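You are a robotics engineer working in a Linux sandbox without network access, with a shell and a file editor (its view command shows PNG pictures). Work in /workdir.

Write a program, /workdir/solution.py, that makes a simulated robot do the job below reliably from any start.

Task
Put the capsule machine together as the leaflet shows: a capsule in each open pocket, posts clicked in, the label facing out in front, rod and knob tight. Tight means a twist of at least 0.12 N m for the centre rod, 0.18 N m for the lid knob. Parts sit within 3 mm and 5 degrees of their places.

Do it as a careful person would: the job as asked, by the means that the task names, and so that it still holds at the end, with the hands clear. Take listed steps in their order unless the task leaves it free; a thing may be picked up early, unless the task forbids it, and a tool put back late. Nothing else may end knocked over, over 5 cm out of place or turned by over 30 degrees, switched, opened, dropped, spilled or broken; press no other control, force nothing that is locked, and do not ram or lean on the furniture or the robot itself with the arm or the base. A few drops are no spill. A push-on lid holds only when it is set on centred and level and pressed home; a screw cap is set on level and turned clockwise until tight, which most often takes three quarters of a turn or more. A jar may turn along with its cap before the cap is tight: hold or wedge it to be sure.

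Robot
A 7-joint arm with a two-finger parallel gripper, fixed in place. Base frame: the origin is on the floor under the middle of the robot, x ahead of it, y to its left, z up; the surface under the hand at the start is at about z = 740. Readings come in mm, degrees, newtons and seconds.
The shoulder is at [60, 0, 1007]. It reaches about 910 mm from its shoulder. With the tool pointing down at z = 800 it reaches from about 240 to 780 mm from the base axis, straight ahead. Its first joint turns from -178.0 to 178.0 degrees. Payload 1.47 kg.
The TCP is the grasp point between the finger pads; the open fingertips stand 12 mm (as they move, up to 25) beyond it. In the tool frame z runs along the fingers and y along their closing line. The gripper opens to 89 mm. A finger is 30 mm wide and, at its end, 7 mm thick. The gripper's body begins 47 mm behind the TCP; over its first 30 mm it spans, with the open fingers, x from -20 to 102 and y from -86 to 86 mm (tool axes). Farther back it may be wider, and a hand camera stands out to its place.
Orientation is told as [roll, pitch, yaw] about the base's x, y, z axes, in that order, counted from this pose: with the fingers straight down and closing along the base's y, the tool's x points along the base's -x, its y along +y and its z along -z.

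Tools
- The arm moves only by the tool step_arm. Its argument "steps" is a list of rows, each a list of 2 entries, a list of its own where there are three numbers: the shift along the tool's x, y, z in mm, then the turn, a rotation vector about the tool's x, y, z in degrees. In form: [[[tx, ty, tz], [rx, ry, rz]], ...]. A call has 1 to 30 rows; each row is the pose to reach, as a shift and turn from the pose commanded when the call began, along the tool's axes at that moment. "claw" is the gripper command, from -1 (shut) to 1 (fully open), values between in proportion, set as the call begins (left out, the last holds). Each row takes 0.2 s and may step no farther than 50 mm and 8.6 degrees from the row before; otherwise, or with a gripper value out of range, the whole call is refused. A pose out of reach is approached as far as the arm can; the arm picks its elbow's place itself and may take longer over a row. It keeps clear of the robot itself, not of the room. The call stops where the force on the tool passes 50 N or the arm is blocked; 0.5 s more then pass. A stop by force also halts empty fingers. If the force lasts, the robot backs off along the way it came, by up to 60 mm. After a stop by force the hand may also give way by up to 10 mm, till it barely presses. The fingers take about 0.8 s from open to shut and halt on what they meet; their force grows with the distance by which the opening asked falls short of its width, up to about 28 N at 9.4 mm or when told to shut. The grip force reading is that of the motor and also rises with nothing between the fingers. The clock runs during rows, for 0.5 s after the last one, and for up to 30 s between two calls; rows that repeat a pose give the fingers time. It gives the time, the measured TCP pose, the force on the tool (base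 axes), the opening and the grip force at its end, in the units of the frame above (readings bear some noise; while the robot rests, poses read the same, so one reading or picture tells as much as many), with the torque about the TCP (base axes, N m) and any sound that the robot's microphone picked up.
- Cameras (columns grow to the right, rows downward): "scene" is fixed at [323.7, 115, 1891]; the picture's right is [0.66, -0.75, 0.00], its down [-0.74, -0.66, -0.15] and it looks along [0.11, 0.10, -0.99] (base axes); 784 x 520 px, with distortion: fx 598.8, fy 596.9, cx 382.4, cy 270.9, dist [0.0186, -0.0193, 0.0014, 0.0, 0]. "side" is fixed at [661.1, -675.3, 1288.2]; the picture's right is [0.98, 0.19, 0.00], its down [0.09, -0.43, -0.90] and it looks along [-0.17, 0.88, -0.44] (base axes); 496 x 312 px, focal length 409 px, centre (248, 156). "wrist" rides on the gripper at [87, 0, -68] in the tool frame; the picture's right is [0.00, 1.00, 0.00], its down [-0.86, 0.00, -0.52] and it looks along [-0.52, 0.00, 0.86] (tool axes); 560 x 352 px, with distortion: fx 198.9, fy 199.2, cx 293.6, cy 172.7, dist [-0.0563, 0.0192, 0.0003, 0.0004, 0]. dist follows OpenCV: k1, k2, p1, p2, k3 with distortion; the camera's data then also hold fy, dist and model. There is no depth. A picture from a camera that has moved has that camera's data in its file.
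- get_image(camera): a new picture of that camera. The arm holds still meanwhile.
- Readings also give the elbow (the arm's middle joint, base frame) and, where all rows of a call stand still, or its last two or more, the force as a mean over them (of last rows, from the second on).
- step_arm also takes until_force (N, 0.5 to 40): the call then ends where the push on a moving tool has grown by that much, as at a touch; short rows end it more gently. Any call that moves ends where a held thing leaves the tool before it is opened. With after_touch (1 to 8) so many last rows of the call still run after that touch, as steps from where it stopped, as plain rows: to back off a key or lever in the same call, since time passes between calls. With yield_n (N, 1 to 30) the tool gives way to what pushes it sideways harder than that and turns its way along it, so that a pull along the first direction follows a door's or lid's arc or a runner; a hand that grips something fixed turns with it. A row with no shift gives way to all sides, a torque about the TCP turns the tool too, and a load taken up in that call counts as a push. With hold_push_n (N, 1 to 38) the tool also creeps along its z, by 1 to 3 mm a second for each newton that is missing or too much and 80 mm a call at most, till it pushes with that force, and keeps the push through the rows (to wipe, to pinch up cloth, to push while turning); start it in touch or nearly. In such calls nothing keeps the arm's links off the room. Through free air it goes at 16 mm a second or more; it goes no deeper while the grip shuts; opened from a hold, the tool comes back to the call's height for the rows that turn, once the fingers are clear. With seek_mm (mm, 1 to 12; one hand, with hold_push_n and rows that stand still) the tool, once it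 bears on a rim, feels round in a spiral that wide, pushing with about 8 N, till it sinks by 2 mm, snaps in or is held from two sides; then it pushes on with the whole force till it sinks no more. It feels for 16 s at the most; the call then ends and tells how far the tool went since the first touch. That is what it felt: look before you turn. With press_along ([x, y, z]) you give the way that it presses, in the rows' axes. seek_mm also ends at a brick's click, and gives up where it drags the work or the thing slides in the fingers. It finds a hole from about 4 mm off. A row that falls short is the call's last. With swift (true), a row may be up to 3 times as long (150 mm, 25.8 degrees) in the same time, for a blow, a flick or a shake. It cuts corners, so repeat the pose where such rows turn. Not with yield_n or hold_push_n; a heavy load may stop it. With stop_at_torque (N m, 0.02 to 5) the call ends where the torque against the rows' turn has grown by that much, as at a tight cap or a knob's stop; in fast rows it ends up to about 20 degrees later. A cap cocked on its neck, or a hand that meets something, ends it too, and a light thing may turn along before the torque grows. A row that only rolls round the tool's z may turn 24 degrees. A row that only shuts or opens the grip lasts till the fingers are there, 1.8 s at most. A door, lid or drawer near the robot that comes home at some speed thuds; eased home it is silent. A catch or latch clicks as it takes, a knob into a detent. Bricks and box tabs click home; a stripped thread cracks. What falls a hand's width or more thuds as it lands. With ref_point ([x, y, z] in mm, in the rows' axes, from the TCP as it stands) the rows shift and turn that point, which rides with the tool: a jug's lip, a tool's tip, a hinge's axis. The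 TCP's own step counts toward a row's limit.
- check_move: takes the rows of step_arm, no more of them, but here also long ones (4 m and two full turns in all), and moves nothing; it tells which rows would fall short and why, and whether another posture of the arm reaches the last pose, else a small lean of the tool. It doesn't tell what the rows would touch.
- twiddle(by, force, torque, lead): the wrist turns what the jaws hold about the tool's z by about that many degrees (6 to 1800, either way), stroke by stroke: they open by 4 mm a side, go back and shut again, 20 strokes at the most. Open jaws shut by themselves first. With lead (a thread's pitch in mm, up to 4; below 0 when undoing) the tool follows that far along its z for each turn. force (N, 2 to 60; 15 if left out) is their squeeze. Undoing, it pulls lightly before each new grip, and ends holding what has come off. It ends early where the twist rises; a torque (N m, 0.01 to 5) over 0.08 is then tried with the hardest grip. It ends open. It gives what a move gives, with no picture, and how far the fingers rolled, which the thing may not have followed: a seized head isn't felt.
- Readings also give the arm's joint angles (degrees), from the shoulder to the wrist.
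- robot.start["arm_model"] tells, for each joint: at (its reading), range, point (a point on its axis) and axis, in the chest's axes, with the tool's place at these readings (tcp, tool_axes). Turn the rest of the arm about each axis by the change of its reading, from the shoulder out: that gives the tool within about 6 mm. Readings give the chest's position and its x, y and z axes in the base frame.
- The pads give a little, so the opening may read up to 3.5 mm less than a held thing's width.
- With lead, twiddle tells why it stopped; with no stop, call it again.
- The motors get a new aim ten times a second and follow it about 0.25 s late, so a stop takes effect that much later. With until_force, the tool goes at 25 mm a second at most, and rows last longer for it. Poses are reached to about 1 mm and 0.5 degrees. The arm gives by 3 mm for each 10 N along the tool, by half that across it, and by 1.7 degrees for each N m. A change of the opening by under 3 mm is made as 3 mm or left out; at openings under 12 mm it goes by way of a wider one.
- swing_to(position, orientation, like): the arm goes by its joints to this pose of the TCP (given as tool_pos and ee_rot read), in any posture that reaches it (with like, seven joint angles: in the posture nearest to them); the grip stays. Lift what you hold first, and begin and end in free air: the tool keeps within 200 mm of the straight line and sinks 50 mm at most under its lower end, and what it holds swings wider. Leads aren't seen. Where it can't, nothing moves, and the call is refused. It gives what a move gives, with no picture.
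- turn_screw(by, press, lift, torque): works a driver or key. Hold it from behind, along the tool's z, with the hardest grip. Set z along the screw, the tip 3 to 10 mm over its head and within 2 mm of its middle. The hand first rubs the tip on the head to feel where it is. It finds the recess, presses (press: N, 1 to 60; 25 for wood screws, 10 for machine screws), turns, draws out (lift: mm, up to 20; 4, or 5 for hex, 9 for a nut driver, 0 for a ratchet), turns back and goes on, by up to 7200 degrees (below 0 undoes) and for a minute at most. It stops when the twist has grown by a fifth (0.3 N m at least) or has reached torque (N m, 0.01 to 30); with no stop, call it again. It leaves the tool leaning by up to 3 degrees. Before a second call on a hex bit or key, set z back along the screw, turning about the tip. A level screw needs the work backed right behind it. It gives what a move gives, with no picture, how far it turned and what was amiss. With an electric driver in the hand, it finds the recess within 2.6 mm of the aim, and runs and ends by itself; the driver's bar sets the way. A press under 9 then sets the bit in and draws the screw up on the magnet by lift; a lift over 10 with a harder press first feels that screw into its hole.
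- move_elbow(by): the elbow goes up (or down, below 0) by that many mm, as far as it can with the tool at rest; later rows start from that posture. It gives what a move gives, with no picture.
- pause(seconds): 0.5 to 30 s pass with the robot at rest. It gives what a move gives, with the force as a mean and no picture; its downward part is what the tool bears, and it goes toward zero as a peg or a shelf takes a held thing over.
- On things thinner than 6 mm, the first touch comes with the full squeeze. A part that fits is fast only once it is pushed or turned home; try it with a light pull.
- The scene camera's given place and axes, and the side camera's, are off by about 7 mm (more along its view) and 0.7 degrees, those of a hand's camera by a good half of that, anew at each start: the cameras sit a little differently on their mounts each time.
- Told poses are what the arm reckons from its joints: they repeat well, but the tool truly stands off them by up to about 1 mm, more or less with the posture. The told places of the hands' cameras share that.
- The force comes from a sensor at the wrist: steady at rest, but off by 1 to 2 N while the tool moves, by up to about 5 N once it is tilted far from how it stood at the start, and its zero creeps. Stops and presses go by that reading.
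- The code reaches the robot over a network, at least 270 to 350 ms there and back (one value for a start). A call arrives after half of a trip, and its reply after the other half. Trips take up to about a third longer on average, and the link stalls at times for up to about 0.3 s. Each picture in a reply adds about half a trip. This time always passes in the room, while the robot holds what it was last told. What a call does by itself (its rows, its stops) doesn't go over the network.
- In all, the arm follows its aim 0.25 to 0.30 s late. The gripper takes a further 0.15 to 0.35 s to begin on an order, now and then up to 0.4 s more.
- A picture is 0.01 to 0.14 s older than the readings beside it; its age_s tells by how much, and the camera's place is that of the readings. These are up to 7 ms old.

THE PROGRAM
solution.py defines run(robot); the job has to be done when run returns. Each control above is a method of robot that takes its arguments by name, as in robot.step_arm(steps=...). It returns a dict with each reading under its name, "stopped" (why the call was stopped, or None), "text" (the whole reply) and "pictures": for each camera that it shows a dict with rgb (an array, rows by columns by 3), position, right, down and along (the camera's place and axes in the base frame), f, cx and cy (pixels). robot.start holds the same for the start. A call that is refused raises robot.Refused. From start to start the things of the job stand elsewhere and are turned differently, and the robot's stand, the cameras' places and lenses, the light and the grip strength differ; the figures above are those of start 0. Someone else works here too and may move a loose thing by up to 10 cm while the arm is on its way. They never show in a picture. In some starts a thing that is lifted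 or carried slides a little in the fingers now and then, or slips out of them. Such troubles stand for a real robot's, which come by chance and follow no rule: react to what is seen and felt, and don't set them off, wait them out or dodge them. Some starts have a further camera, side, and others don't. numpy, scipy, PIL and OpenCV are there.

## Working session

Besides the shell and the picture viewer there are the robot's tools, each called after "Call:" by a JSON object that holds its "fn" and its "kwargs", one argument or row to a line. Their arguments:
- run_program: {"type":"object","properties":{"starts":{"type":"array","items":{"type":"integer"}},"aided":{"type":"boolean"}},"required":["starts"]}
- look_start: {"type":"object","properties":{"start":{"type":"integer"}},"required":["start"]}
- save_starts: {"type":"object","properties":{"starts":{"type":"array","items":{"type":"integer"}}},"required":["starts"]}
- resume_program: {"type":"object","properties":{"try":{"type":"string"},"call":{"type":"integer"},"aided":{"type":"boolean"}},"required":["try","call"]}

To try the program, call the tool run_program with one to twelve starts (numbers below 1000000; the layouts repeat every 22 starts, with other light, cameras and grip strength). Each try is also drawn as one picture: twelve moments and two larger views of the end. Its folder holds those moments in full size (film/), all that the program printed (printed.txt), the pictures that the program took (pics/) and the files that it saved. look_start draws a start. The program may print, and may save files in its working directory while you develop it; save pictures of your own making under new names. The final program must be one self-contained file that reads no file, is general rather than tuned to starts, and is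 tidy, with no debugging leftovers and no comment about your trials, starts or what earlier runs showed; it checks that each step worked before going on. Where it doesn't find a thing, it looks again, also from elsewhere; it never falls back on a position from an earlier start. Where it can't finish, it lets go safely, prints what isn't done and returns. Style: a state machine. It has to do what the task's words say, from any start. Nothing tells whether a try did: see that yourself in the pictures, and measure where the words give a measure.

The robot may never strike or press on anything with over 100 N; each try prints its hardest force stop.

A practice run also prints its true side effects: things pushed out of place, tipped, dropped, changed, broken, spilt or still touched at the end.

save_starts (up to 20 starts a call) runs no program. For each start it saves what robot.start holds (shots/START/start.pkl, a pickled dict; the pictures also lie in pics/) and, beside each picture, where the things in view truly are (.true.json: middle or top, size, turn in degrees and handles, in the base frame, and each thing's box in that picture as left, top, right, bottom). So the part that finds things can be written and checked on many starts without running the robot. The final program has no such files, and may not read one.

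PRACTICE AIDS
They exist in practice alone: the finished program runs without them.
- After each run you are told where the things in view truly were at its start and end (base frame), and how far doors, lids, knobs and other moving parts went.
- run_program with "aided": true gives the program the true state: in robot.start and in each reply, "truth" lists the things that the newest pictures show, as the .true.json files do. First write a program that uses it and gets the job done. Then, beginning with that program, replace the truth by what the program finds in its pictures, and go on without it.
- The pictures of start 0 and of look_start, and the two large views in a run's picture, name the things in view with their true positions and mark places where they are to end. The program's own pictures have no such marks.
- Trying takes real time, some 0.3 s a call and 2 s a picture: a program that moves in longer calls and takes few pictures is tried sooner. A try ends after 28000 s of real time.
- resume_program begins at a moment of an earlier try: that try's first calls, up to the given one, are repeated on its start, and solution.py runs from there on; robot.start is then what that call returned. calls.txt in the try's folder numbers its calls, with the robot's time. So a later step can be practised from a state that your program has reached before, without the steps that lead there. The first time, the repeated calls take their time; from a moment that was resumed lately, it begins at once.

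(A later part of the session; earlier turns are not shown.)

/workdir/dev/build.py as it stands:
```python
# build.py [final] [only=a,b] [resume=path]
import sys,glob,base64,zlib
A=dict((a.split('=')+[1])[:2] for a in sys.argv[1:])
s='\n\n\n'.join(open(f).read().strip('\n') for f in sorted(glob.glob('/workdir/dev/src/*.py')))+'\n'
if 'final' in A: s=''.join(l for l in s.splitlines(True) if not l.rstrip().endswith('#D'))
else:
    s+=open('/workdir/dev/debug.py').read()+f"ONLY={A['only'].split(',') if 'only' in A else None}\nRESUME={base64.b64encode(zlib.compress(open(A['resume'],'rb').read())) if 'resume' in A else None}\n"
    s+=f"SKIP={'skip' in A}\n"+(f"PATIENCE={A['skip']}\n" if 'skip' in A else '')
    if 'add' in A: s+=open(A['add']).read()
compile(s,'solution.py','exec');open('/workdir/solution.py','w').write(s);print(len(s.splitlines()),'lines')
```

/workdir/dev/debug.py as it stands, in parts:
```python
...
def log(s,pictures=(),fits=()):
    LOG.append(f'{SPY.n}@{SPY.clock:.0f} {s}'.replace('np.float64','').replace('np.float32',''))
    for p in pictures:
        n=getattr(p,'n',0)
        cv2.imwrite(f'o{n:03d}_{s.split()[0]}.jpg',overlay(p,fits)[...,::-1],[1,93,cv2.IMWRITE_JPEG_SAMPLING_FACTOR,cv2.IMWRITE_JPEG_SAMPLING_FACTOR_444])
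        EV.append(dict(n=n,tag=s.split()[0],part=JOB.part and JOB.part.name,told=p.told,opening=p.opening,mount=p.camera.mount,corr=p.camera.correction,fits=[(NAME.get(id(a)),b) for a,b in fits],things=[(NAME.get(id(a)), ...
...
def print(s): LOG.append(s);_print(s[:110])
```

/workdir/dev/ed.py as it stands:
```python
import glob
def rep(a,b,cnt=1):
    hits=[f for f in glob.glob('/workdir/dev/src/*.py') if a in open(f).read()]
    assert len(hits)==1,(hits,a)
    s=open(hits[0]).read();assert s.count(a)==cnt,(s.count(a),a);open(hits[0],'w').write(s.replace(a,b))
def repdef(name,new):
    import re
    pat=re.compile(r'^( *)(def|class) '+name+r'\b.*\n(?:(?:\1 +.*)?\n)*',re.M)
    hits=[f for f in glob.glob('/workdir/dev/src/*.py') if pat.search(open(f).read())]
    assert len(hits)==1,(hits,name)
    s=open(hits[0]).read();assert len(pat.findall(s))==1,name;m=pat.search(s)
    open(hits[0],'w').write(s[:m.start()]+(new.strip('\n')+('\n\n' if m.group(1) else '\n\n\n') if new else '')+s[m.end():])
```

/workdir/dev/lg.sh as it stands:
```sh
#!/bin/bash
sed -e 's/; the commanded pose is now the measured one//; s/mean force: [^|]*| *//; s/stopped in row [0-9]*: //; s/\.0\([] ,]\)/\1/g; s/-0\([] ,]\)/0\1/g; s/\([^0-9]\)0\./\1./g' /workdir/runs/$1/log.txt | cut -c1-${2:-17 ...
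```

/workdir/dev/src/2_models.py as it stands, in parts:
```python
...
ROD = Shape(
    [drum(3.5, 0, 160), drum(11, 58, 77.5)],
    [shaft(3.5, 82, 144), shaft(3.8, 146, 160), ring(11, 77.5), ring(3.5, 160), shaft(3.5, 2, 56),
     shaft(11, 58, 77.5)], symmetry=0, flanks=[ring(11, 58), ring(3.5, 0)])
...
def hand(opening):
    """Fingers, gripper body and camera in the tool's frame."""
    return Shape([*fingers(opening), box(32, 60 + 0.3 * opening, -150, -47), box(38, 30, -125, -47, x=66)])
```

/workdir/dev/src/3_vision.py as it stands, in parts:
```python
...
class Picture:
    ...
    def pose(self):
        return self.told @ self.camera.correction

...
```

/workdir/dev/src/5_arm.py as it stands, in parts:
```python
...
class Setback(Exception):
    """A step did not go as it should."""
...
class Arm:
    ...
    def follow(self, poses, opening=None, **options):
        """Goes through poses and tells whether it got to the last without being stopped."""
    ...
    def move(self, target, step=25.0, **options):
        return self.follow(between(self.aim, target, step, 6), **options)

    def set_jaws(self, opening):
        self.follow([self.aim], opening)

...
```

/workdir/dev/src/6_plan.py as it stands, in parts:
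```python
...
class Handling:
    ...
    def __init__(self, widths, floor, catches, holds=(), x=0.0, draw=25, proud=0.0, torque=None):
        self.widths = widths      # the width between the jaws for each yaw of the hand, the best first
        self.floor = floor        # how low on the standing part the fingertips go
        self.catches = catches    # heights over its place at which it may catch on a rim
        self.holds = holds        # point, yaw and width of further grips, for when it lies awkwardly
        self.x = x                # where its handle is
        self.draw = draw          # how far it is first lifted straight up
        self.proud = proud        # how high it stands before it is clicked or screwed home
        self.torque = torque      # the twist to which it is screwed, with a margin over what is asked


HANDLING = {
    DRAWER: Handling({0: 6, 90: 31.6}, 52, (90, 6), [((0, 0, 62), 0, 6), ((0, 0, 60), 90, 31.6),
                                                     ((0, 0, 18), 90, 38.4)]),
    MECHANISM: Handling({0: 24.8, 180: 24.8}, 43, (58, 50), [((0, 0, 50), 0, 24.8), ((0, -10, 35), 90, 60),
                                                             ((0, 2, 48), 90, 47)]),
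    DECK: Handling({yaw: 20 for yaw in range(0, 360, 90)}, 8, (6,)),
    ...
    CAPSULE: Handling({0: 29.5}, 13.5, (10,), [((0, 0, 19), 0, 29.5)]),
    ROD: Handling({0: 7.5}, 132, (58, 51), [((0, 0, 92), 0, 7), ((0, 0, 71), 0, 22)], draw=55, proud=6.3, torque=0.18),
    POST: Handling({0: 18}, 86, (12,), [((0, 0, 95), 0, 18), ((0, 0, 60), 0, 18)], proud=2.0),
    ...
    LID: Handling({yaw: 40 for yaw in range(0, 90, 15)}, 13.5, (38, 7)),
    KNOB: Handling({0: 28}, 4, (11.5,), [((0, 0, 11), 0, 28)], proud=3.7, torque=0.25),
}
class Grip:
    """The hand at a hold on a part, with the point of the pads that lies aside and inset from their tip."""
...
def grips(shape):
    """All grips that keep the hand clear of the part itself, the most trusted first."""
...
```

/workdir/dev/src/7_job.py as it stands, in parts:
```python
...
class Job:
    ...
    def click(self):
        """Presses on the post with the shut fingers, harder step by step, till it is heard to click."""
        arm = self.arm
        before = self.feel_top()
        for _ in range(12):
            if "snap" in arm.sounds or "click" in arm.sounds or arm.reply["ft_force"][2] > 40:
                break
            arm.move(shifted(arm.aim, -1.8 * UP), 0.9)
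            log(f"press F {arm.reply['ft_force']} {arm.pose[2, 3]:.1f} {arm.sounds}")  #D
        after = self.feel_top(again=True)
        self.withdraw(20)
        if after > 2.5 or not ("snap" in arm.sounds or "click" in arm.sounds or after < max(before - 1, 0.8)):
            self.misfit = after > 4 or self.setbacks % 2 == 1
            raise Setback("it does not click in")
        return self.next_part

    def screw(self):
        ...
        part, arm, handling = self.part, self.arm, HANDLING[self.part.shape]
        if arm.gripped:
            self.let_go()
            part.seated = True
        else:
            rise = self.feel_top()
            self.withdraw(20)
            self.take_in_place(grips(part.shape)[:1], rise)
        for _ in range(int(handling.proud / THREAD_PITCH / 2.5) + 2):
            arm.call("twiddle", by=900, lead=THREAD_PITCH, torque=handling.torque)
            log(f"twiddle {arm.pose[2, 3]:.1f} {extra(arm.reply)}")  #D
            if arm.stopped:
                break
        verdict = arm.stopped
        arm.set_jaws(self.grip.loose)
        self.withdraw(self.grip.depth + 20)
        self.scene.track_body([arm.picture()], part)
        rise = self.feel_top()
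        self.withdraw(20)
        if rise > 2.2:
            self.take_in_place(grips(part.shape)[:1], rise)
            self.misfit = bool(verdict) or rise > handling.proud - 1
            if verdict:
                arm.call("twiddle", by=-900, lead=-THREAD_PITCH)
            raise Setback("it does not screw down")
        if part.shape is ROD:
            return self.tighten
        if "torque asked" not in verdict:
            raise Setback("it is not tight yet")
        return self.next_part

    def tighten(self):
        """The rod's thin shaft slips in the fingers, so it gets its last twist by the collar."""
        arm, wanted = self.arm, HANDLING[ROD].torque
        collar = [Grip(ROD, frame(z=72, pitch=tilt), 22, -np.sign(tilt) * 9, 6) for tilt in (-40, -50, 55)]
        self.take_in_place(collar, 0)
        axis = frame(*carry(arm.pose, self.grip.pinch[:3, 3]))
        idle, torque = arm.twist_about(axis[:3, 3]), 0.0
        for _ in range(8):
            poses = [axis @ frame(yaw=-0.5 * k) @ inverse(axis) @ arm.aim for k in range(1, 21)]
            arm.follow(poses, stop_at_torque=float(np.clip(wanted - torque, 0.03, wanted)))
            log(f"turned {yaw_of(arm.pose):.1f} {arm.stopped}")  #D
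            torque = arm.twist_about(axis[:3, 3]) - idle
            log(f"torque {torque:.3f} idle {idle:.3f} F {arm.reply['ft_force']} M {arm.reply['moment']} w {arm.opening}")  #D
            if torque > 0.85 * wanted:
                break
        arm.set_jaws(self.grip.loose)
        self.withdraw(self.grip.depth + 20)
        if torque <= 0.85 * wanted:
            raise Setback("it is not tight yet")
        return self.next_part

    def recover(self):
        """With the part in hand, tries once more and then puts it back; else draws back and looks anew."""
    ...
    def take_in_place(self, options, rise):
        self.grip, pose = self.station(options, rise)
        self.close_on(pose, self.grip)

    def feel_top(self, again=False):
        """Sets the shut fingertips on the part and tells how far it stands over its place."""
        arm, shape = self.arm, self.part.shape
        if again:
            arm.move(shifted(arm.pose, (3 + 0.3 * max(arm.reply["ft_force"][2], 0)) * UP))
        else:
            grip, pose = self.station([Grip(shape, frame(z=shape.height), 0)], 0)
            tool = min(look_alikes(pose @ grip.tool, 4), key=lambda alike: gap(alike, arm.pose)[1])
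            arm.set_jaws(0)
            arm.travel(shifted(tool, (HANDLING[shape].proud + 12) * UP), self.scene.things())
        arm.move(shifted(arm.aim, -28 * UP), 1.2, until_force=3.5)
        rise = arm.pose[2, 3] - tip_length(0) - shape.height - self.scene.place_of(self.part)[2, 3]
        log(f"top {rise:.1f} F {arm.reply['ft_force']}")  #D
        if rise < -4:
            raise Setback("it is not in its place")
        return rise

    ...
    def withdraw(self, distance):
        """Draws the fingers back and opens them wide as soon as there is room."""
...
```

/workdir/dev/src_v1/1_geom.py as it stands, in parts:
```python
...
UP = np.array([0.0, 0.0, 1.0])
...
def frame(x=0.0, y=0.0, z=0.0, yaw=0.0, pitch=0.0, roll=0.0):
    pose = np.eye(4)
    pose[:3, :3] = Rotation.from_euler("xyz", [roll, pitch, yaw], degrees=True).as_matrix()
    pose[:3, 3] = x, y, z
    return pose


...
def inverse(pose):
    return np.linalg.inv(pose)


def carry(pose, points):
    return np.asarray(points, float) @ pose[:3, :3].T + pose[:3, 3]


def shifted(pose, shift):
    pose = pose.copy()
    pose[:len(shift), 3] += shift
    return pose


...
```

```bash
cd /workdir/dev; python3 - <<'EOF'
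from ed import *
repdef('tighten','''
    def tighten(self):
        """Gives the last twist in small steps, and measures it at rest. The rod's thin shaft would
        slip in the fingers, so it is taken by its collar."""
        arm, shape = self.arm, self.part.shape
        asked = HANDLING[shape].torque
        collar = [Grip(ROD, frame(z=72, pitch=tilt), 22, -np.sign(tilt) * 9, 6) for tilt in (-40, -50, 55)]
        self.take_in_place(collar if shape is ROD else grips(shape)[:1], 0)
        axis = frame(*carry(arm.pose, self.grip.pinch[:3, 3]))
        torques = [arm.torque_about(axis)]
        while len(torques) < 24 and np.mean(torques[-3:]) - torques[0] < asked + 0.09:
            arm.follow([axis @ frame(yaw=-turn) @ inverse(axis) @ arm.aim for turn in (0.5, 1, 1.5)])
            torques.append(arm.torque_about(axis))
        arm.set_jaws(self.grip.loose)
        torque = np.mean(torques[-3:]) - arm.torque_about(axis)
        log(f"torques {np.round(torques, 2).tolist()} -> {torque:.2f}")  #D
        self.withdraw(self.grip.depth + 20)
        if torque < asked + 0.04:
            raise Setback("it is not tight yet")
        print(f"{self.part.name}: tight at {torque:.2f} N m")
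        return self.next_part
''')
repdef('twist_about','''
    def torque_about(self, axis):
        """The torque on the tool about the upright line through a pose."""
        lever = (self.pose - axis)[:3, 3] / 1000
        return self.reply["moment"][2] + np.cross(lever, self.reply["ft_force"])[2]
''')
rep('''        if part.shape is ROD:
            return self.tighten
        if "torque asked" not in verdict:
            raise Setback("it is not tight yet")
        return self.next_part
''','''        return self.tighten
''')
rep("torque=0.18)","torque=0.12)");rep("torque=0.25)","torque=0.18)")
rep("# the twist to which it is screwed, with a margin over what is asked","# the twist, in N m, from which on it is tight")
rep("arm.move(shifted(arm.aim, -1.8 * UP), 0.9)","arm.move(shifted(arm.aim, -3 * UP), 1.5)")
rep("arm.move(shifted(arm.pose, (3 + 0.3 * max(arm.reply[\"ft_force\"][2], 0)) * UP))","arm.move(shifted(arm.pose, 4 * UP))")
rep("/ 2.5) + 2):","/ 2.5) + 3):")
rep('''            log(f"press F {arm.reply['ft_force']} {arm.pose[2, 3]:.1f} {arm.sounds}")  #D
''','''        log(f"press F {arm.reply['ft_force']} {arm.pose[2, 3]:.1f} {arm.sounds}")  #D
''')
EOF
cd ..; python3 dev/build.py skip=3
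```

```text
1878 lines
```

Call:
{"fn": "run_program", "kwargs": {
  "starts": [4,5,6,7,8,9,10,11,12,13,15,18],
  "aided": true
}}

```text
start 4: the program ran to its end; ended at 3 s after 5 calls; force stops 0; side effects: none; picture: runs/015_start4/film.png
truly, at the start (base frame, mm): machine body middle [396.0, -98.0, 790.0], turned -172.0 degrees; coin drawer middle [356.0, -253.0, 777.0], turned 145.0 degrees; coin mechanism middle [412.0, -350.0, 769.0], turned -109.0 degrees; deck plate middle [586.0, 28.0, 754.0], turned -89.0 degrees; capsule wheel middle [412.0, 96.0, 755.0], turned -93.0 degrees; brush plate middle [576.0, -264.0, 758.0], turned -69.0 degrees; toy capsule middle [343.0, -398.0, 756.0], turned -112.0 degrees; toy capsule middle [431.0, -498.0, 756.0], turned -104.0 degrees; toy capsule middle [500.0, -431.0, 756.0], turned -152.0 degrees; plain pane middle [555.0, 327.0, 797.0], turned 2.0 degrees; plain pane middle [556.0, 289.0, 797.0], turned 2.0 degrees; plain pane middle [558.0, 251.0, 797.0], turned 2.0 degrees; front pane middle [559.0, 213.0, 797.0], turned 2.0 degrees; machine lid middle [690.0, -483.0, 753.0], turned -45.0 degrees; corner post middle [435.0, 319.0, 806.0], turned -88.0 degrees; corner post middle [437.0, 264.0, 806.0], turned -88.0 degrees
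truly, at the end (base frame, mm): machine body middle [396.0, -98.0, 790.0], turned -172.0 degrees; coin drawer middle [356.0, -253.0, 777.0], turned 145.0 degrees; coin mechanism middle [412.0, -350.0, 769.0], turned -109.0 degrees; deck plate middle [586.0, 28.0, 754.0], turned -89.0 degrees; capsule wheel middle [412.0, 96.0, 755.0], turned -93.0 degrees; brush plate middle [576.0, -264.0, 758.0], turned -69.0 degrees; toy capsule middle [343.0, -398.0, 756.0], turned -112.0 degrees; toy capsule middle [431.0, -498.0, 756.0], turned -104.0 degrees; toy capsule middle [500.0, -431.0, 756.0], turned -152.0 degrees; plain pane middle [555.0, 327.0, 797.0], turned 2.0 degrees; plain pane middle [556.0, 289.0, 797.0], turned 2.0 degrees; plain pane middle [558.0, 251.0, 797.0], turned 2.0 degrees; front pane middle [559.0, 213.0, 797.0], turned 2.0 degrees; machine lid middle [690.0, -483.0, 753.0], turned -45.0 degrees; corner post middle [435.0, 319.0, 806.0], turned -88.0 degrees; corner post middle [437.0, 264.0, 806.0], turned -88.0 degrees
survey: it found no way there; nothing moved
survey: it found no way there; nothing moved
survey: it found no way there; nothing moved
survey: it found no way there; nothing moved
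Not done: coin drawer, coin mechanism, deck plate, capsule wheel, brush plate, capsule 1, capsule 2, capsule 3
END calls 5 clock 3 cpu 0

start 5: the program ran to its end; ended at 0 s after 0 calls; force stops 0; side effects: none; picture: runs/015_start5/film.png
truly, at the start (base frame, mm): machine body middle [491.0, -182.0, 790.0], turned -5.0 degrees; coin drawer middle [357.0, -321.0, 777.0], turned -103.0 degrees; coin mechanism middle [357.0, -601.0, 769.0], turned 159.0 degrees; deck plate middle [419.0, 14.0, 754.0], turned 120.0 degrees; capsule wheel middle [318.0, -153.0, 755.0], turned 6.0 degrees; brush plate middle [477.0, -343.0, 760.0], turned -118.0 degrees; toy capsule middle [324.0, -471.0, 756.0], turned -71.0 degrees; toy capsule middle [295.0, -406.0, 756.0], turned -75.0 degrees; toy capsule middle [393.0, -459.0, 756.0], turned -100.0 degrees; plain pane middle [563.0, 286.0, 797.0], turned 7.0 degrees; plain pane middle [567.0, 249.0, 797.0], turned 7.0 degrees; plain pane middle [572.0, 211.0, 797.0], turned 7.0 degrees; front pane middle [577.0, 173.0, 797.0], turned 7.0 degrees; machine lid middle [547.0, -518.0, 753.0], turned -17.0 degrees; corner post middle [444.0, 267.0, 806.0], turned -83.0 degrees; corner post middle [451.0, 213.0, 806.0], turned -83.0 degrees
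truly, at the end (base frame, mm): machine body middle [491.0, -182.0, 790.0], turned -5.0 degrees; coin drawer middle [357.0, -321.0, 777.0], turned -103.0 degrees; coin mechanism middle [357.0, -601.0, 769.0], turned 159.0 degrees; deck plate middle [419.0, 14.0, 754.0], turned 120.0 degrees; capsule wheel middle [318.0, -153.0, 755.0], turned 6.0 degrees; brush plate middle [477.0, -343.0, 760.0], turned -118.0 degrees; toy capsule middle [324.0, -471.0, 756.0], turned -71.0 degrees; toy capsule middle [295.0, -406.0, 756.0], turned -75.0 degrees; toy capsule middle [393.0, -459.0, 756.0], turned -100.0 degrees; plain pane middle [563.0, 286.0, 797.0], turned 7.0 degrees; plain pane middle [567.0, 249.0, 797.0], turned 7.0 degrees; plain pane middle [572.0, 211.0, 797.0], turned 7.0 degrees; front pane middle [577.0, 173.0, 797.0], turned 7.0 degrees; machine lid middle [547.0, -518.0, 753.0], turned -17.0 degrees; corner post middle [444.0, 267.0, 806.0], turned -83.0 degrees; corner post middle [451.0, 213.0, 806.0], turned -83.0 degrees
survey: there is no free way for the arm
survey: there is no free way for the arm
survey: there is no free way for the arm
survey: there is no free way for the arm
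Not done: coin drawer, coin mechanism, deck plate, capsule wheel, brush plate, capsule 1, capsule 2, capsule 3
END calls 0 clock 0 cpu 2

start 6: the program ran to its end; ended at 3 s after 5 calls; force stops 0; side effects: none; picture: runs/015_start6/film.png
truly, at the start (base frame, mm): machine body middle [461.0, -263.0, 790.0], turned -80.0 degrees; coin drawer middle [611.0, -354.0, 777.0], turned 172.0 degrees; coin mechanism middle [311.0, -193.0, 769.0], turned 45.0 degrees; deck plate middle [568.0, -50.0, 754.0], turned -98.0 degrees; capsule wheel middle [390.0, -76.0, 755.0], turned -93.0 degrees; brush plate middle [497.0, -506.0, 761.0], turned -141.0 degrees; toy capsule middle [387.0, -636.0, 756.0], turned -99.0 degrees; toy capsule middle [301.0, -666.0, 756.0], turned -86.0 degrees; toy capsule middle [317.0, -574.0, 756.0], turned -80.0 degrees; plain pane middle [527.0, 176.0, 797.0], turned -2.0 degrees; plain pane middle [526.0, 138.0, 797.0], turned -2.0 degrees; plain pane middle [524.0, 100.0, 797.0], turned -2.0 degrees; front pane middle [523.0, 62.0, 797.0], turned -2.0 degrees; machine lid middle [532.0, -702.0, 753.0], turned -83.0 degrees; corner post middle [407.0, 176.0, 806.0], turned -92.0 degrees; corner post middle [405.0, 121.0, 806.0], turned -92.0 degrees
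truly, at the end (base frame, mm): machine body middle [461.0, -263.0, 790.0], turned -80.0 degrees; coin drawer middle [611.0, -354.0, 777.0], turned 172.0 degrees; coin mechanism middle [311.0, -193.0, 769.0], turned 45.0 degrees; deck plate middle [568.0, -50.0, 754.0], turned -98.0 degrees; capsule wheel middle [390.0, -76.0, 755.0], turned -93.0 degrees; brush plate middle [497.0, -506.0, 761.0], turned -141.0 degrees; toy capsule middle [387.0, -636.0, 756.0], turned -99.0 degrees; toy capsule middle [301.0, -666.0, 756.0], turned -86.0 degrees; toy capsule middle [317.0, -574.0, 756.0], turned -80.0 degrees; plain pane middle [527.0, 176.0, 797.0], turned -2.0 degrees; plain pane middle [526.0, 138.0, 797.0], turned -2.0 degrees; plain pane middle [524.0, 100.0, 797.0], turned -2.0 degrees; front pane middle [523.0, 62.0, 797.0], turned -2.0 degrees; machine lid middle [532.0, -702.0, 753.0], turned -83.0 degrees; corner post middle [407.0, 176.0, 806.0], turned -92.0 degrees; corner post middle [405.0, 121.0, 806.0], turned -92.0 degrees
survey: it found no way there; nothing moved
survey: it found no way there; nothing moved
survey: it found no way there; nothing moved
survey: it found no way there; nothing moved
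Not done: coin drawer, coin mechanism, deck plate, capsule wheel, brush plate, capsule 1, capsule 2, capsule 3
END calls 5 clock 3 cpu 0

start 7: the program ran to its end; ended at 3 s after 5 calls; force stops 0; side effects: none; picture: runs/015_start7/film.png
truly, at the start (base frame, mm): machine body middle [513.0, -267.0, 790.0], turned -91.0 degrees; coin drawer middle [342.0, -314.0, 777.0], turned 48.0 degrees; coin mechanism middle [437.0, -485.0, 769.0], turned 176.0 degrees; deck plate middle [592.0, -86.0, 754.0], turned 174.0 degrees; capsule wheel middle [349.0, -89.0, 755.0], turned 177.0 degrees; brush plate middle [695.0, -232.0, 755.0], turned -168.0 degrees; toy capsule middle [312.0, -537.0, 756.0], turned -60.0 degrees; toy capsule middle [409.0, -623.0, 756.0], turned -33.0 degrees; toy capsule middle [386.0, -545.0, 756.0], turned -102.0 degrees; plain pane middle [613.0, 191.0, 797.0], turned 12.0 degrees; plain pane middle [621.0, 153.0, 797.0], turned 12.0 degrees; plain pane middle [629.0, 116.0, 797.0], turned 12.0 degrees; front pane middle [636.0, 79.0, 797.0], turned 12.0 degrees; machine lid middle [593.0, -612.0, 753.0], turned 18.0 degrees; corner post middle [497.0, 162.0, 806.0], turned -78.0 degrees; corner post middle [508.0, 108.0, 806.0], turned -78.0 degrees
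truly, at the end (base frame, mm): machine body middle [513.0, -267.0, 790.0], turned -91.0 degrees; coin drawer middle [342.0, -314.0, 777.0], turned 48.0 degrees; coin mechanism middle [437.0, -485.0, 769.0], turned 176.0 degrees; deck plate middle [592.0, -86.0, 754.0], turned 174.0 degrees; capsule wheel middle [349.0, -89.0, 755.0], turned 177.0 degrees; brush plate middle [695.0, -232.0, 755.0], turned -168.0 degrees; toy capsule middle [312.0, -537.0, 756.0], turned -60.0 degrees; toy capsule middle [409.0, -623.0, 756.0], turned -33.0 degrees; toy capsule middle [386.0, -545.0, 756.0], turned -102.0 degrees; plain pane middle [613.0, 191.0, 797.0], turned 12.0 degrees; plain pane middle [621.0, 153.0, 797.0], turned 12.0 degrees; plain pane middle [629.0, 116.0, 797.0], turned 12.0 degrees; front pane middle [636.0, 79.0, 797.0], turned 12.0 degrees; machine lid middle [593.0, -612.0, 753.0], turned 18.0 degrees; corner post middle [497.0, 162.0, 806.0], turned -78.0 degrees; corner post middle [508.0, 108.0, 806.0], turned -78.0 degrees
survey: it found no way there; nothing moved
survey: it found no way there; nothing moved
survey: it found no way there; nothing moved
survey: it found no way there; nothing moved
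Not done: coin drawer, coin mechanism, deck plate, capsule wheel, brush plate, capsule 1, capsule 2, capsule 3
END calls 5 clock 3 cpu 0

start 8: the program ran to its end; ended at 1962 s after 898 calls; force stops 0; side effects: none; picture: runs/015_start8/film.png
truly, at the start (base frame, mm): machine body middle [552.0, 287.0, 790.0], turned -132.0 degrees; coin drawer middle [452.0, 170.0, 777.0], turned 117.0 degrees; coin mechanism middle [570.0, 98.0, 769.0], turned -57.0 degrees; deck plate middle [431.0, 462.0, 754.0], turned -145.0 degrees; capsule wheel middle [310.0, 319.0, 755.0], turned 122.0 degrees; brush plate middle [373.0, 106.0, 755.0], turned 52.0 degrees; toy capsule middle [546.0, 29.0, 756.0], turned -25.0 degrees; toy capsule middle [647.0, -94.0, 756.0], turned -47.0 degrees; toy capsule middle [666.0, -26.0, 756.0], turned -67.0 degrees; plain pane middle [256.0, 619.0, 797.0], turned 31.0 degrees; plain pane middle [276.0, 586.0, 797.0], turned 31.0 degrees; plain pane middle [295.0, 554.0, 797.0], turned 31.0 degrees; front pane middle [315.0, 521.0, 797.0], turned 31.0 degrees; machine lid middle [864.0, 63.0, 753.0], turned 93.0 degrees; corner post middle [155.0, 554.0, 806.0], turned -59.0 degrees; corner post middle [184.0, 507.0, 806.0], turned -59.0 degrees
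truly, at the end (base frame, mm): machine body middle [552.0, 287.0, 790.0], turned -132.0 degrees; coin drawer middle [566.0, 316.0, 788.0], turned -132.0 degrees; coin mechanism middle [566.0, 96.0, 769.0], turned -57.0 degrees; deck plate middle [553.0, 285.0, 848.0], turned -132.0 degrees; capsule wheel middle [553.0, 284.0, 854.0], turned 138.0 degrees; brush plate middle [527.0, 257.0, 858.0], turned -132.0 degrees; toy capsule middle [578.0, 259.0, 855.0], turned -66.0 degrees; toy capsule middle [527.0, 308.0, 855.0], turned 75.0 degrees; toy capsule middle [665.0, -27.0, 756.0], turned -73.0 degrees; plain pane middle [256.0, 619.0, 797.0], turned 31.0 degrees; plain pane middle [607.0, 238.0, 889.0], turned 48.0 degrees; plain pane middle [295.0, 554.0, 797.0], turned 31.0 degrees; front pane middle [311.0, 528.0, 797.0], turned 31.0 degrees; machine lid middle [554.0, 285.0, 946.0], turned 138.0 degrees; corner post middle [558.0, 185.0, 884.0], turned -132.0 degrees; corner post middle [453.0, 280.0, 884.0], turned -132.0 degrees
coin mechanism: the fingers shut to 28.4 mm instead of 24.8 mm
coin mechanism: the fingers shut to 28.8 mm instead of 24.8 mm
coin mechanism: the fingers shut to 28.4 mm instead of 24.8 mm
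coin mechanism: the fingers shut to 28.4 mm instead of 24.8 mm
capsule 2: it does not go in
capsule 2: it does not go in
capsule 2: it does not go in
capsule 2: it does not go in
capsule 2: it does not go in
centre rod: tight at 0.25 N m
front pane: it slipped out of the fingers
front pane: there is no way to grip it
front pane: there is no way to grip it
front pane: there is no way to grip it
plain pane 1: the fingers ran into something
plain pane 1: there is no way to grip it
plain pane 1: there is no way to grip it
plain pane 1: there is no way to grip it
plain pane 3: it is not where it was seen
plain pane 3: it is not where it was seen
plain pane 3: it is not where it was seen
plain pane 3: there is no way to grip it
lid knob: tight at 0.36 N m
The capsule machine is assembled.
END calls 898 clock 1962 cpu 170

start 9: the program ran to its end; ended at 14 s after 13 calls; force stops 0; side effects: none; picture: runs/015_start9/film.png
truly, at the start (base frame, mm): machine body middle [530.0, -111.0, 790.0], turned -85.0 degrees; coin drawer middle [373.0, -209.0, 777.0], turned -118.0 degrees; coin mechanism middle [419.0, -321.0, 769.0], turned 124.0 degrees; deck plate middle [645.0, 90.0, 754.0], turned 90.0 degrees; capsule wheel middle [378.0, 69.0, 755.0], turned 5.0 degrees; brush plate middle [642.0, -360.0, 755.0], turned -44.0 degrees; toy capsule middle [341.0, -378.0, 756.0], turned 85.0 degrees; toy capsule middle [500.0, -347.0, 756.0], turned -98.0 degrees; toy capsule middle [398.0, -396.0, 756.0], turned -86.0 degrees; plain pane middle [592.0, 327.0, 797.0], turned -9.0 degrees; plain pane middle [586.0, 290.0, 797.0], turned -9.0 degrees; plain pane middle [580.0, 252.0, 797.0], turned -9.0 degrees; front pane middle [574.0, 215.0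, 797.0], turned -9.0 degrees; machine lid middle [570.0, -573.0, 753.0], turned 35.0 degrees; corner post middle [473.0, 343.0, 806.0], turned -99.0 degrees; corner post middle [464.0, 289.0, 806.0], turned -99.0 degrees
truly, at the end (base frame, mm): machine body middle [530.0, -111.0, 790.0], turned -85.0 degrees; coin drawer middle [373.0, -209.0, 777.0], turned -118.0 degrees; coin mechanism middle [419.0, -321.0, 769.0], turned 124.0 degrees; deck plate middle [645.0, 90.0, 754.0], turned 90.0 degrees; capsule wheel middle [378.0, 69.0, 755.0], turned 5.0 degrees; brush plate middle [642.0, -360.0, 755.0], turned -44.0 degrees; toy capsule middle [341.0, -378.0, 756.0], turned 85.0 degrees; toy capsule middle [500.0, -347.0, 756.0], turned -98.0 degrees; toy capsule middle [398.0, -396.0, 756.0], turned -86.0 degrees; plain pane middle [592.0, 327.0, 797.0], turned -9.0 degrees; plain pane middle [586.0, 290.0, 797.0], turned -9.0 degrees; plain pane middle [580.0, 252.0, 797.0], turned -9.0 degrees; front pane middle [574.0, 215.0, 797.0], turned -9.0 degrees; machine lid middle [570.0, -573.0, 753.0], turned 35.0 degrees; corner post middle [473.0, 343.0, 806.0], turned -99.0 degrees; corner post middle [464.0, 289.0, 806.0], turned -99.0 degrees
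survey: it found no way there; nothing moved
survey: it found no way there; nothing moved
survey: it found no way there; nothing moved
survey: it found no way there; nothing moved
Not done: coin drawer, coin mechanism, deck plate, capsule wheel, brush plate, capsule 1, capsule 2, capsule 3
END calls 13 clock 14 cpu 0

start 10: the program ran to its end; ended at 3 s after 5 calls; force stops 0; side effects: none; picture: runs/015_start10/film.png
truly, at the start (base frame, mm): machine body middle [486.0, -201.0, 790.0], turned -93.0 degrees; coin drawer middle [352.0, -352.0, 777.0], turned 96.0 degrees; coin mechanism middle [309.0, -163.0, 769.0], turned 176.0 degrees; deck plate middle [585.0, -19.0, 754.0], turned -81.0 degrees; capsule wheel middle [394.0, -19.0, 755.0], turned -160.0 degrees; brush plate middle [478.0, -346.0, 762.0], turned -116.0 degrees; toy capsule middle [335.0, -514.0, 756.0], turned 129.0 degrees; toy capsule middle [439.0, -614.0, 756.0], turned -60.0 degrees; toy capsule middle [454.0, -529.0, 756.0], turned 6.0 degrees; plain pane middle [617.0, 212.0, 797.0], turned -6.0 degrees; plain pane middle [613.0, 174.0, 797.0], turned -6.0 degrees; plain pane middle [609.0, 136.0, 797.0], turned -6.0 degrees; front pane middle [605.0, 98.0, 797.0], turned -6.0 degrees; machine lid middle [654.0, -553.0, 753.0], turned 9.0 degrees; corner post middle [497.0, 220.0, 806.0], turned -96.0 degrees; corner post middle [491.0, 166.0, 806.0], turned -96.0 degrees
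truly, at the end (base frame, mm): machine body middle [486.0, -201.0, 790.0], turned -93.0 degrees; coin drawer middle [352.0, -352.0, 777.0], turned 96.0 degrees; coin mechanism middle [309.0, -163.0, 769.0], turned 176.0 degrees; deck plate middle [585.0, -19.0, 754.0], turned -81.0 degrees; capsule wheel middle [394.0, -19.0, 755.0], turned -160.0 degrees; brush plate middle [478.0, -346.0, 762.0], turned -116.0 degrees; toy capsule middle [335.0, -514.0, 756.0], turned 129.0 degrees; toy capsule middle [439.0, -614.0, 756.0], turned -60.0 degrees; toy capsule middle [454.0, -529.0, 756.0], turned 6.0 degrees; plain pane middle [617.0, 212.0, 797.0], turned -6.0 degrees; plain pane middle [613.0, 174.0, 797.0], turned -6.0 degrees; plain pane middle [609.0, 136.0, 797.0], turned -6.0 degrees; front pane middle [605.0, 98.0, 797.0], turned -6.0 degrees; machine lid middle [654.0, -553.0, 753.0], turned 9.0 degrees; corner post middle [497.0, 220.0, 806.0], turned -96.0 degrees; corner post middle [491.0, 166.0, 806.0], turned -96.0 degrees
survey: it found no way there; nothing moved
survey: it found no way there; nothing moved
survey: it found no way there; nothing moved
survey: it found no way there; nothing moved
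Not done: coin drawer, coin mechanism, deck plate, capsule wheel, brush plate, capsule 1, capsule 2, capsule 3
END calls 5 clock 3 cpu 0

start 11: the program ran to its end; ended at 1858 s after 779 calls; force stops 0; side effects: toy post2 on the floor; picture: runs/015_start11/film.png
truly, at the start (base frame, mm): machine body middle [548.0, 325.0, 790.0], turned -139.0 degrees; coin drawer middle [784.0, 290.0, 777.0], turned 46.0 degrees; coin mechanism middle [474.0, 171.0, 769.0], turned 30.0 degrees; deck plate middle [499.0, 536.0, 754.0], turned -46.0 degrees; capsule wheel middle [385.0, 228.0, 755.0], turned -134.0 degrees; brush plate middle [547.0, 100.0, 755.0], turned -51.0 degrees; toy capsule middle [651.0, 89.0, 756.0], turned -48.0 degrees; toy capsule middle [729.0, 128.0, 756.0], turned -7.0 degrees; toy capsule middle [613.0, -20.0, 756.0], turned -48.0 degrees; plain pane middle [219.0, 628.0, 797.0], turned 60.0 degrees; plain pane middle [252.0, 609.0, 797.0], turned 60.0 degrees; plain pane middle [284.0, 590.0, 797.0], turned 60.0 degrees; front pane middle [317.0, 570.0, 797.0], turned 60.0 degrees; machine lid middle [911.0, 143.0, 753.0], turned -39.0 degrees; corner post middle [162.0, 522.0, 806.0], turned -30.0 degrees; corner post middle [209.0, 494.0, 806.0], turned -30.0 degrees
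truly, at the end (base frame, mm): machine body middle [548.0, 324.0, 790.0], turned -139.0 degrees; coin drawer middle [566.0, 352.0, 788.0], turned 41.0 degrees; coin mechanism middle [479.0, 164.0, 769.0], turned 32.0 degrees; deck plate middle [550.0, 323.0, 848.0], turned -139.0 degrees; capsule wheel middle [550.0, 322.0, 854.0], turned -49.0 degrees; brush plate middle [521.0, 298.0, 858.0], turned -139.0 degrees; toy capsule middle [577.0, 346.0, 855.0], turned -35.0 degrees; toy capsule middle [527.0, 348.0, 855.0], turned 79.0 degrees; toy capsule middle [572.0, 295.0, 855.0], turned -67.0 degrees; plain pane middle [659.0, 411.0, 741.0], turned -49.0 degrees; plain pane middle [597.0, 270.0, 890.0], turned 41.0 degrees; plain pane middle [358.0, 543.0, 755.0], turned 59.0 degrees; front pane middle [502.0, 376.0, 890.0], turned -139.0 degrees; machine lid middle [548.0, 322.0, 945.0], turned 41.0 degrees; corner post middle [542.0, 222.0, 884.0], turned -49.0 degrees; corner post middle [449.0, 330.0, 884.0], turned -49.0 degrees
coin mechanism: the fingers shut to 28.5 mm instead of 24.8 mm
coin mechanism: the fingers shut to 28.5 mm instead of 24.8 mm
coin mechanism: the fingers shut to 28.5 mm instead of 24.8 mm
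coin mechanism: the fingers shut to 28.5 mm instead of 24.8 mm
centre rod: tight at 0.21 N m
post 1: it slipped out of the fingers
post 1: there is no way to grip it
post 1: it is not where it was seen
post 1: there is no way to grip it
post 4: it does not go in
post 4: it does not go in
post 4: it was put down for a new grip
post 4: it is not where it was seen
plain pane 1: it slipped out of the fingers
plain pane 1: there is no way to grip it
plain pane 1: there is no way to grip it
plain pane 1: there is no way to grip it
plain pane 3: it does not show in its place
plain pane 3: there is no way to grip it
plain pane 3: there is no way to grip it
plain pane 3: there is no way to grip it
lid knob: it is not tight yet
lid knob: tight at 0.27 N m
The capsule machine is assembled.
END calls 779 clock 1858 cpu 170

start 12: the program ran to its end; ended at 1854 s after 827 calls; force stops 0; side effects: none; picture: runs/015_start12/film.png
truly, at the start (base frame, mm): machine body middle [503.0, 262.0, 790.0], turned -47.0 degrees; coin drawer middle [665.0, 338.0, 777.0], turned -43.0 degrees; coin mechanism middle [564.0, 106.0, 769.0], turned -124.0 degrees; deck plate middle [466.0, 475.0, 754.0], turned -122.0 degrees; capsule wheel middle [310.0, 345.0, 755.0], turned 113.0 degrees; brush plate middle [390.0, 134.0, 755.0], turned 51.0 degrees; toy capsule middle [605.0, -24.0, 756.0], turned -42.0 degrees; toy capsule middle [636.0, -124.0, 756.0], turned -69.0 degrees; toy capsule middle [681.0, -27.0, 756.0], turned -73.0 degrees; plain pane middle [273.0, 649.0, 797.0], turned 35.0 degrees; plain pane middle [295.0, 618.0, 797.0], turned 35.0 degrees; plain pane middle [317.0, 587.0, 797.0], turned 35.0 degrees; front pane middle [338.0, 555.0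, 797.0], turned 35.0 degrees; machine lid middle [845.0, 90.0, 753.0], turned 57.0 degrees; corner post middle [177.0, 577.0, 806.0], turned -55.0 degrees; corner post middle [209.0, 532.0, 806.0], turned -55.0 degrees
truly, at the end (base frame, mm): machine body middle [503.0, 262.0, 790.0], turned -47.0 degrees; coin drawer middle [473.0, 279.0, 788.0], turned -47.0 degrees; coin mechanism middle [559.0, 109.0, 769.0], turned -124.0 degrees; deck plate middle [505.0, 263.0, 848.0], turned -47.0 degrees; capsule wheel middle [506.0, 263.0, 854.0], turned 134.0 degrees; brush plate middle [531.0, 236.0, 858.0], turned -47.0 degrees; toy capsule middle [481.0, 238.0, 855.0], turned -29.0 degrees; toy capsule middle [532.0, 288.0, 855.0], turned 5.0 degrees; toy capsule middle [481.0, 290.0, 855.0], turned -121.0 degrees; plain pane middle [457.0, 316.0, 889.0], turned 43.0 degrees; plain pane middle [557.0, 312.0, 889.0], turned -47.0 degrees; plain pane middle [554.0, 212.0, 889.0], turned 44.0 degrees; front pane middle [452.0, 215.0, 889.0], turned -46.0 degrees; machine lid middle [507.0, 265.0, 946.0], turned 43.0 degrees; corner post middle [178.0, 576.0, 806.0], turned -55.0 degrees; corner post middle [502.0, 164.0, 884.0], turned -46.0 degrees
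coin drawer: the fingers shut to 0.0 mm instead of 6 mm
coin mechanism: the fingers shut to 28.3 mm instead of 24.8 mm
coin mechanism: the fingers shut to 28.3 mm instead of 24.8 mm
coin mechanism: the fingers shut to 28.3 mm instead of 24.8 mm
coin mechanism: the fingers shut to 28.3 mm instead of 24.8 mm
capsule 2: it does not go in
capsule 2: it does not go in
capsule 2: it was put down for a new grip
centre rod: tight at 0.18 N m
post 1: it is not where it was seen
post 1: there is no way to grip it
post 1: there is no way to grip it
post 1: it found no way there; nothing moved
post 1: it was put down for a new grip
post 3: it is not where it was seen
post 3: there is no way to grip it
post 3: there is no way to grip it
post 3: there is no way to grip it
lid knob: it is not tight yet
lid knob: it is not where it was seen
lid knob: it is not where it was seen
lid knob: there is no way to grip it
The capsule machine is assembled.
END calls 827 clock 1854 cpu 178

start 13: the program ran to its end; ended at 3 s after 5 calls; force stops 0; side effects: none; picture: runs/015_start13/film.png
truly, at the start (base frame, mm): machine body middle [500.0, -149.0, 790.0], turned -176.0 degrees; coin drawer middle [304.0, -181.0, 777.0], turned 76.0 degrees; coin mechanism middle [381.0, -282.0, 769.0], turned 9.0 degrees; deck plate middle [561.0, 28.0, 754.0], turned -95.0 degrees; capsule wheel middle [364.0, 21.0, 755.0], turned -98.0 degrees; brush plate middle [566.0, -265.0, 755.0], turned -95.0 degrees; toy capsule middle [267.0, -439.0, 756.0], turned -173.0 degrees; toy capsule middle [390.0, -516.0, 756.0], turned -87.0 degrees; toy capsule middle [296.0, -378.0, 756.0], turned -85.0 degrees; plain pane middle [540.0, 285.0, 797.0], turned 13.0 degrees;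 plain pane middle [548.0, 248.0, 797.0], turned 13.0 degrees; plain pane middle [557.0, 211.0, 797.0], turned 13.0 degrees; front pane middle [565.0, 174.0, 797.0], turned 13.0 degrees; machine lid middle [549.0, -588.0, 753.0], turned -169.0 degrees; corner post middle [424.0, 255.0, 806.0], turned -77.0 degrees; corner post middle [436.0, 201.0, 806.0], turned -77.0 degrees
truly, at the end (base frame, mm): machine body middle [500.0, -149.0, 790.0], turned -176.0 degrees; coin drawer middle [304.0, -181.0, 777.0], turned 76.0 degrees; coin mechanism middle [381.0, -282.0, 769.0], turned 9.0 degrees; deck plate middle [561.0, 28.0, 754.0], turned -95.0 degrees; capsule wheel middle [364.0, 21.0, 755.0], turned -98.0 degrees; brush plate middle [566.0, -265.0, 755.0], turned -95.0 degrees; toy capsule middle [267.0, -439.0, 756.0], turned -173.0 degrees; toy capsule middle [390.0, -516.0, 756.0], turned -87.0 degrees; toy capsule middle [296.0, -378.0, 756.0], turned -85.0 degrees; plain pane middle [540.0, 285.0, 797.0], turned 13.0 degrees; plain pane middle [548.0, 248.0, 797.0], turned 13.0 degrees; plain pane middle [557.0, 211.0, 797.0], turned 13.0 degrees; front pane middle [565.0, 174.0, 797.0], turned 13.0 degrees; machine lid middle [549.0, -588.0, 753.0], turned -169.0 degrees; corner post middle [424.0, 255.0, 806.0], turned -77.0 degrees; corner post middle [436.0, 201.0, 806.0], turned -77.0 degrees
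survey: it found no way there; nothing moved
survey: it found no way there; nothing moved
survey: it found no way there; nothing moved
survey: it found no way there; nothing moved
Not done: coin drawer, coin mechanism, deck plate, capsule wheel, brush plate, capsule 1, capsule 2, capsule 3
END calls 5 clock 3 cpu 0

start 15: the program ran to its end; ended at 2082 s after 987 calls; force stops 0; side effects: none; picture: runs/015_start15/film.png
truly, at the start (base frame, mm): machine body middle [505.0, 230.0, 790.0], turned 56.0 degrees; coin drawer middle [557.0, 1.0, 777.0], turned -127.0 degrees; coin mechanism middle [698.0, -163.0, 769.0], turned 147.0 degrees; deck plate middle [449.0, 420.0, 754.0], turned -44.0 degrees; capsule wheel middle [322.0, 312.0, 755.0], turned -45.0 degrees; brush plate middle [614.0, 347.0, 755.0], turned 1.0 degrees; toy capsule middle [633.0, -84.0, 756.0], turned 141.0 degrees; toy capsule middle [774.0, -119.0, 756.0], turned -8.0 degrees; toy capsule middle [748.0, 65.0, 756.0], turned -25.0 degrees; plain pane middle [354.0, 653.0, 797.0], turned 38.0 degrees; plain pane middle [377.0, 624.0, 797.0], turned 38.0 degrees; plain pane middle [401.0, 594.0, 797.0], turned 38.0 degrees; front pane middle [424.0, 564.0, 797.0], turned 38.0 degrees; machine lid middle [929.0, -5.0, 753.0], turned -14.0 degrees; corner post middle [262.0, 576.0, 806.0], turned -52.0 degrees; corner post middle [296.0, 533.0, 806.0], turned -52.0 degrees
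truly, at the end (base frame, mm): machine body middle [505.0, 230.0, 790.0], turned 56.0 degrees; coin drawer middle [494.0, 197.0, 788.0], turned -124.0 degrees; coin mechanism middle [735.0, -211.0, 769.0], turned 145.0 degrees; deck plate middle [502.0, 231.0, 848.0], turned 56.0 degrees; capsule wheel middle [502.0, 232.0, 854.0], turned -34.0 degrees; brush plate middle [523.0, 263.0, 858.0], turned 56.0 degrees; toy capsule middle [481.0, 202.0, 855.0], turned -146.0 degrees; toy capsule middle [778.0, -122.0, 756.0], turned -5.0 degrees; toy capsule middle [472.0, 253.0, 855.0], turned -50.0 degrees; plain pane middle [352.0, 654.0, 797.0], turned 39.0 degrees; plain pane middle [445.0, 271.0, 889.0], turned 56.0 degrees; plain pane middle [543.0, 291.0, 889.0], turned -34.0 degrees; front pane middle [563.0, 192.0, 889.0], turned 56.0 degrees; machine lid middle [503.0, 231.0, 946.0], turned 56.0 degrees; corner post middle [484.0, 330.0, 884.0], turned -34.0 degrees; corner post middle [601.0, 250.0, 884.0], turned -34.0 degrees
coin mechanism: the fingers shut to 0.0 mm instead of 24.8 mm
coin mechanism: the fingers shut to 28.3 mm instead of 24.8 mm
coin mechanism: the fingers shut to 28.3 mm instead of 24.8 mm
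coin mechanism: the fingers shut to 28.3 mm instead of 24.8 mm
capsule 3: it does not go in
capsule 3: it does not go in
capsule 3: it does not go in
capsule 3: it does not go in
capsule 3: it does not go in
centre rod: tight at 0.21 N m
post 4: it slipped out of the fingers
solution.py:1702: UserWarning: Gimbal lock detected. Setting third angle to zero since it is not possible to uniquely determine all angles.
  return choose_grip(kinematics, part.shape, look_alikes(part.pose, part.symmetry), targets, rise, others)
solution.py:1528: UserWarning: Gimbal lock detected. Setting third angle to zero since it is not possible to uniquely determine all angles.
  arm.travel(hover, scene.things(part), carry(self.held, part.shape.skin))
post 4: it does not go in
post 4: the machine is not where it was
post 4: it was put down for a new grip
plain pane 3: it is not where it was seen
plain pane 3: there is no way to grip it
plain pane 3: there is no way to grip it
plain pane 3: there is no way to grip it
lid knob: it is not tight yet
lid knob: it is not where it was seen
lid knob: it is not where it was seen
lid knob: it is not where it was seen
The capsule machine is assembled.
END calls 987 clock 2082 cpu 157

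start 18: the program ran to its end; ended at 1598 s after 712 calls; force stops 0; side effects: none; picture: runs/015_start18/film.png
truly, at the start (base frame, mm): machine body middle [564.0, 348.0, 790.0], turned -39.0 degrees; coin drawer middle [482.0, 199.0, 777.0], turned 17.0 degrees; coin mechanism middle [640.0, 129.0, 769.0], turned -22.0 degrees; deck plate middle [490.0, 525.0, 754.0], turned -47.0 degrees; capsule wheel middle [384.0, 416.0, 755.0], turned -50.0 degrees; brush plate middle [772.0, 200.0, 755.0], turned -66.0 degrees; toy capsule middle [609.0, 54.0, 756.0], turned -33.0 degrees; toy capsule middle [705.0, 27.0, 756.0], turned -36.0 degrees; toy capsule middle [737.0, 89.0, 756.0], turned 135.0 degrees; plain pane middle [301.0, 658.0, 797.0], turned 31.0 degrees; plain pane middle [320.0, 625.0, 797.0], turned 31.0 degrees; plain pane middle [340.0, 592.0, 797.0], turned 31.0 degrees; front pane middle [359.0, 560.0, 797.0], turned 31.0 degrees; machine lid middle [921.0, 116.0, 753.0], turned 136.0 degrees; corner post middle [200.0, 593.0, 806.0], turned -59.0 degrees; corner post middle [228.0, 545.0, 806.0], turned -59.0 degrees
truly, at the end (base frame, mm): machine body middle [564.0, 348.0, 790.0], turned -39.0 degrees; coin drawer middle [532.0, 360.0, 788.0], turned -39.0 degrees; coin mechanism middle [638.0, 122.0, 769.0], turned -22.0 degrees; deck plate middle [565.0, 349.0, 848.0], turned -39.0 degrees; capsule wheel middle [565.0, 349.0, 854.0], turned -38.0 degrees; brush plate middle [595.0, 324.0, 858.0], turned -38.0 degrees; toy capsule middle [538.0, 373.0, 855.0], turned -72.0 degrees; toy capsule middle [543.0, 322.0, 855.0], turned 0.0 degrees; toy capsule middle [588.0, 378.0, 855.0], turned -174.0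 degrees; plain pane middle [510.0, 394.0, 889.0], turned 51.0 degrees; plain pane middle [609.0, 406.0, 889.0], turned -38.0 degrees; plain pane middle [621.0, 305.0, 889.0], turned 52.0 degrees; front pane middle [521.0, 295.0, 889.0], turned -39.0 degrees; machine lid middle [566.0, 350.0, 946.0], turned 51.0 degrees; corner post middle [665.0, 361.0, 884.0], turned -131.0 degrees; corner post middle [576.0, 250.0, 884.0], turned -38.0 degrees
coin mechanism: the fingers shut to 28.5 mm instead of 24.8 mm
coin mechanism: the fingers shut to 28.5 mm instead of 24.8 mm
coin mechanism: the fingers shut to 28.5 mm instead of 24.8 mm
coin mechanism: the fingers shut to 28.5 mm instead of 24.8 mm
centre rod: tight at 0.20 N m
post 3: it cannot be reached in its place
post 3: it cannot be reached in its place
post 3: it cannot be reached in its place
post 3: it cannot be reached in its place
plain pane 2: it does not show in its place
lid: it does not go in
lid: it does not go in
lid: it was put down for a new grip
lid knob: tight at 0.47 N m
The capsule machine is assembled.
END calls 712 clock 1598 cpu 61
```

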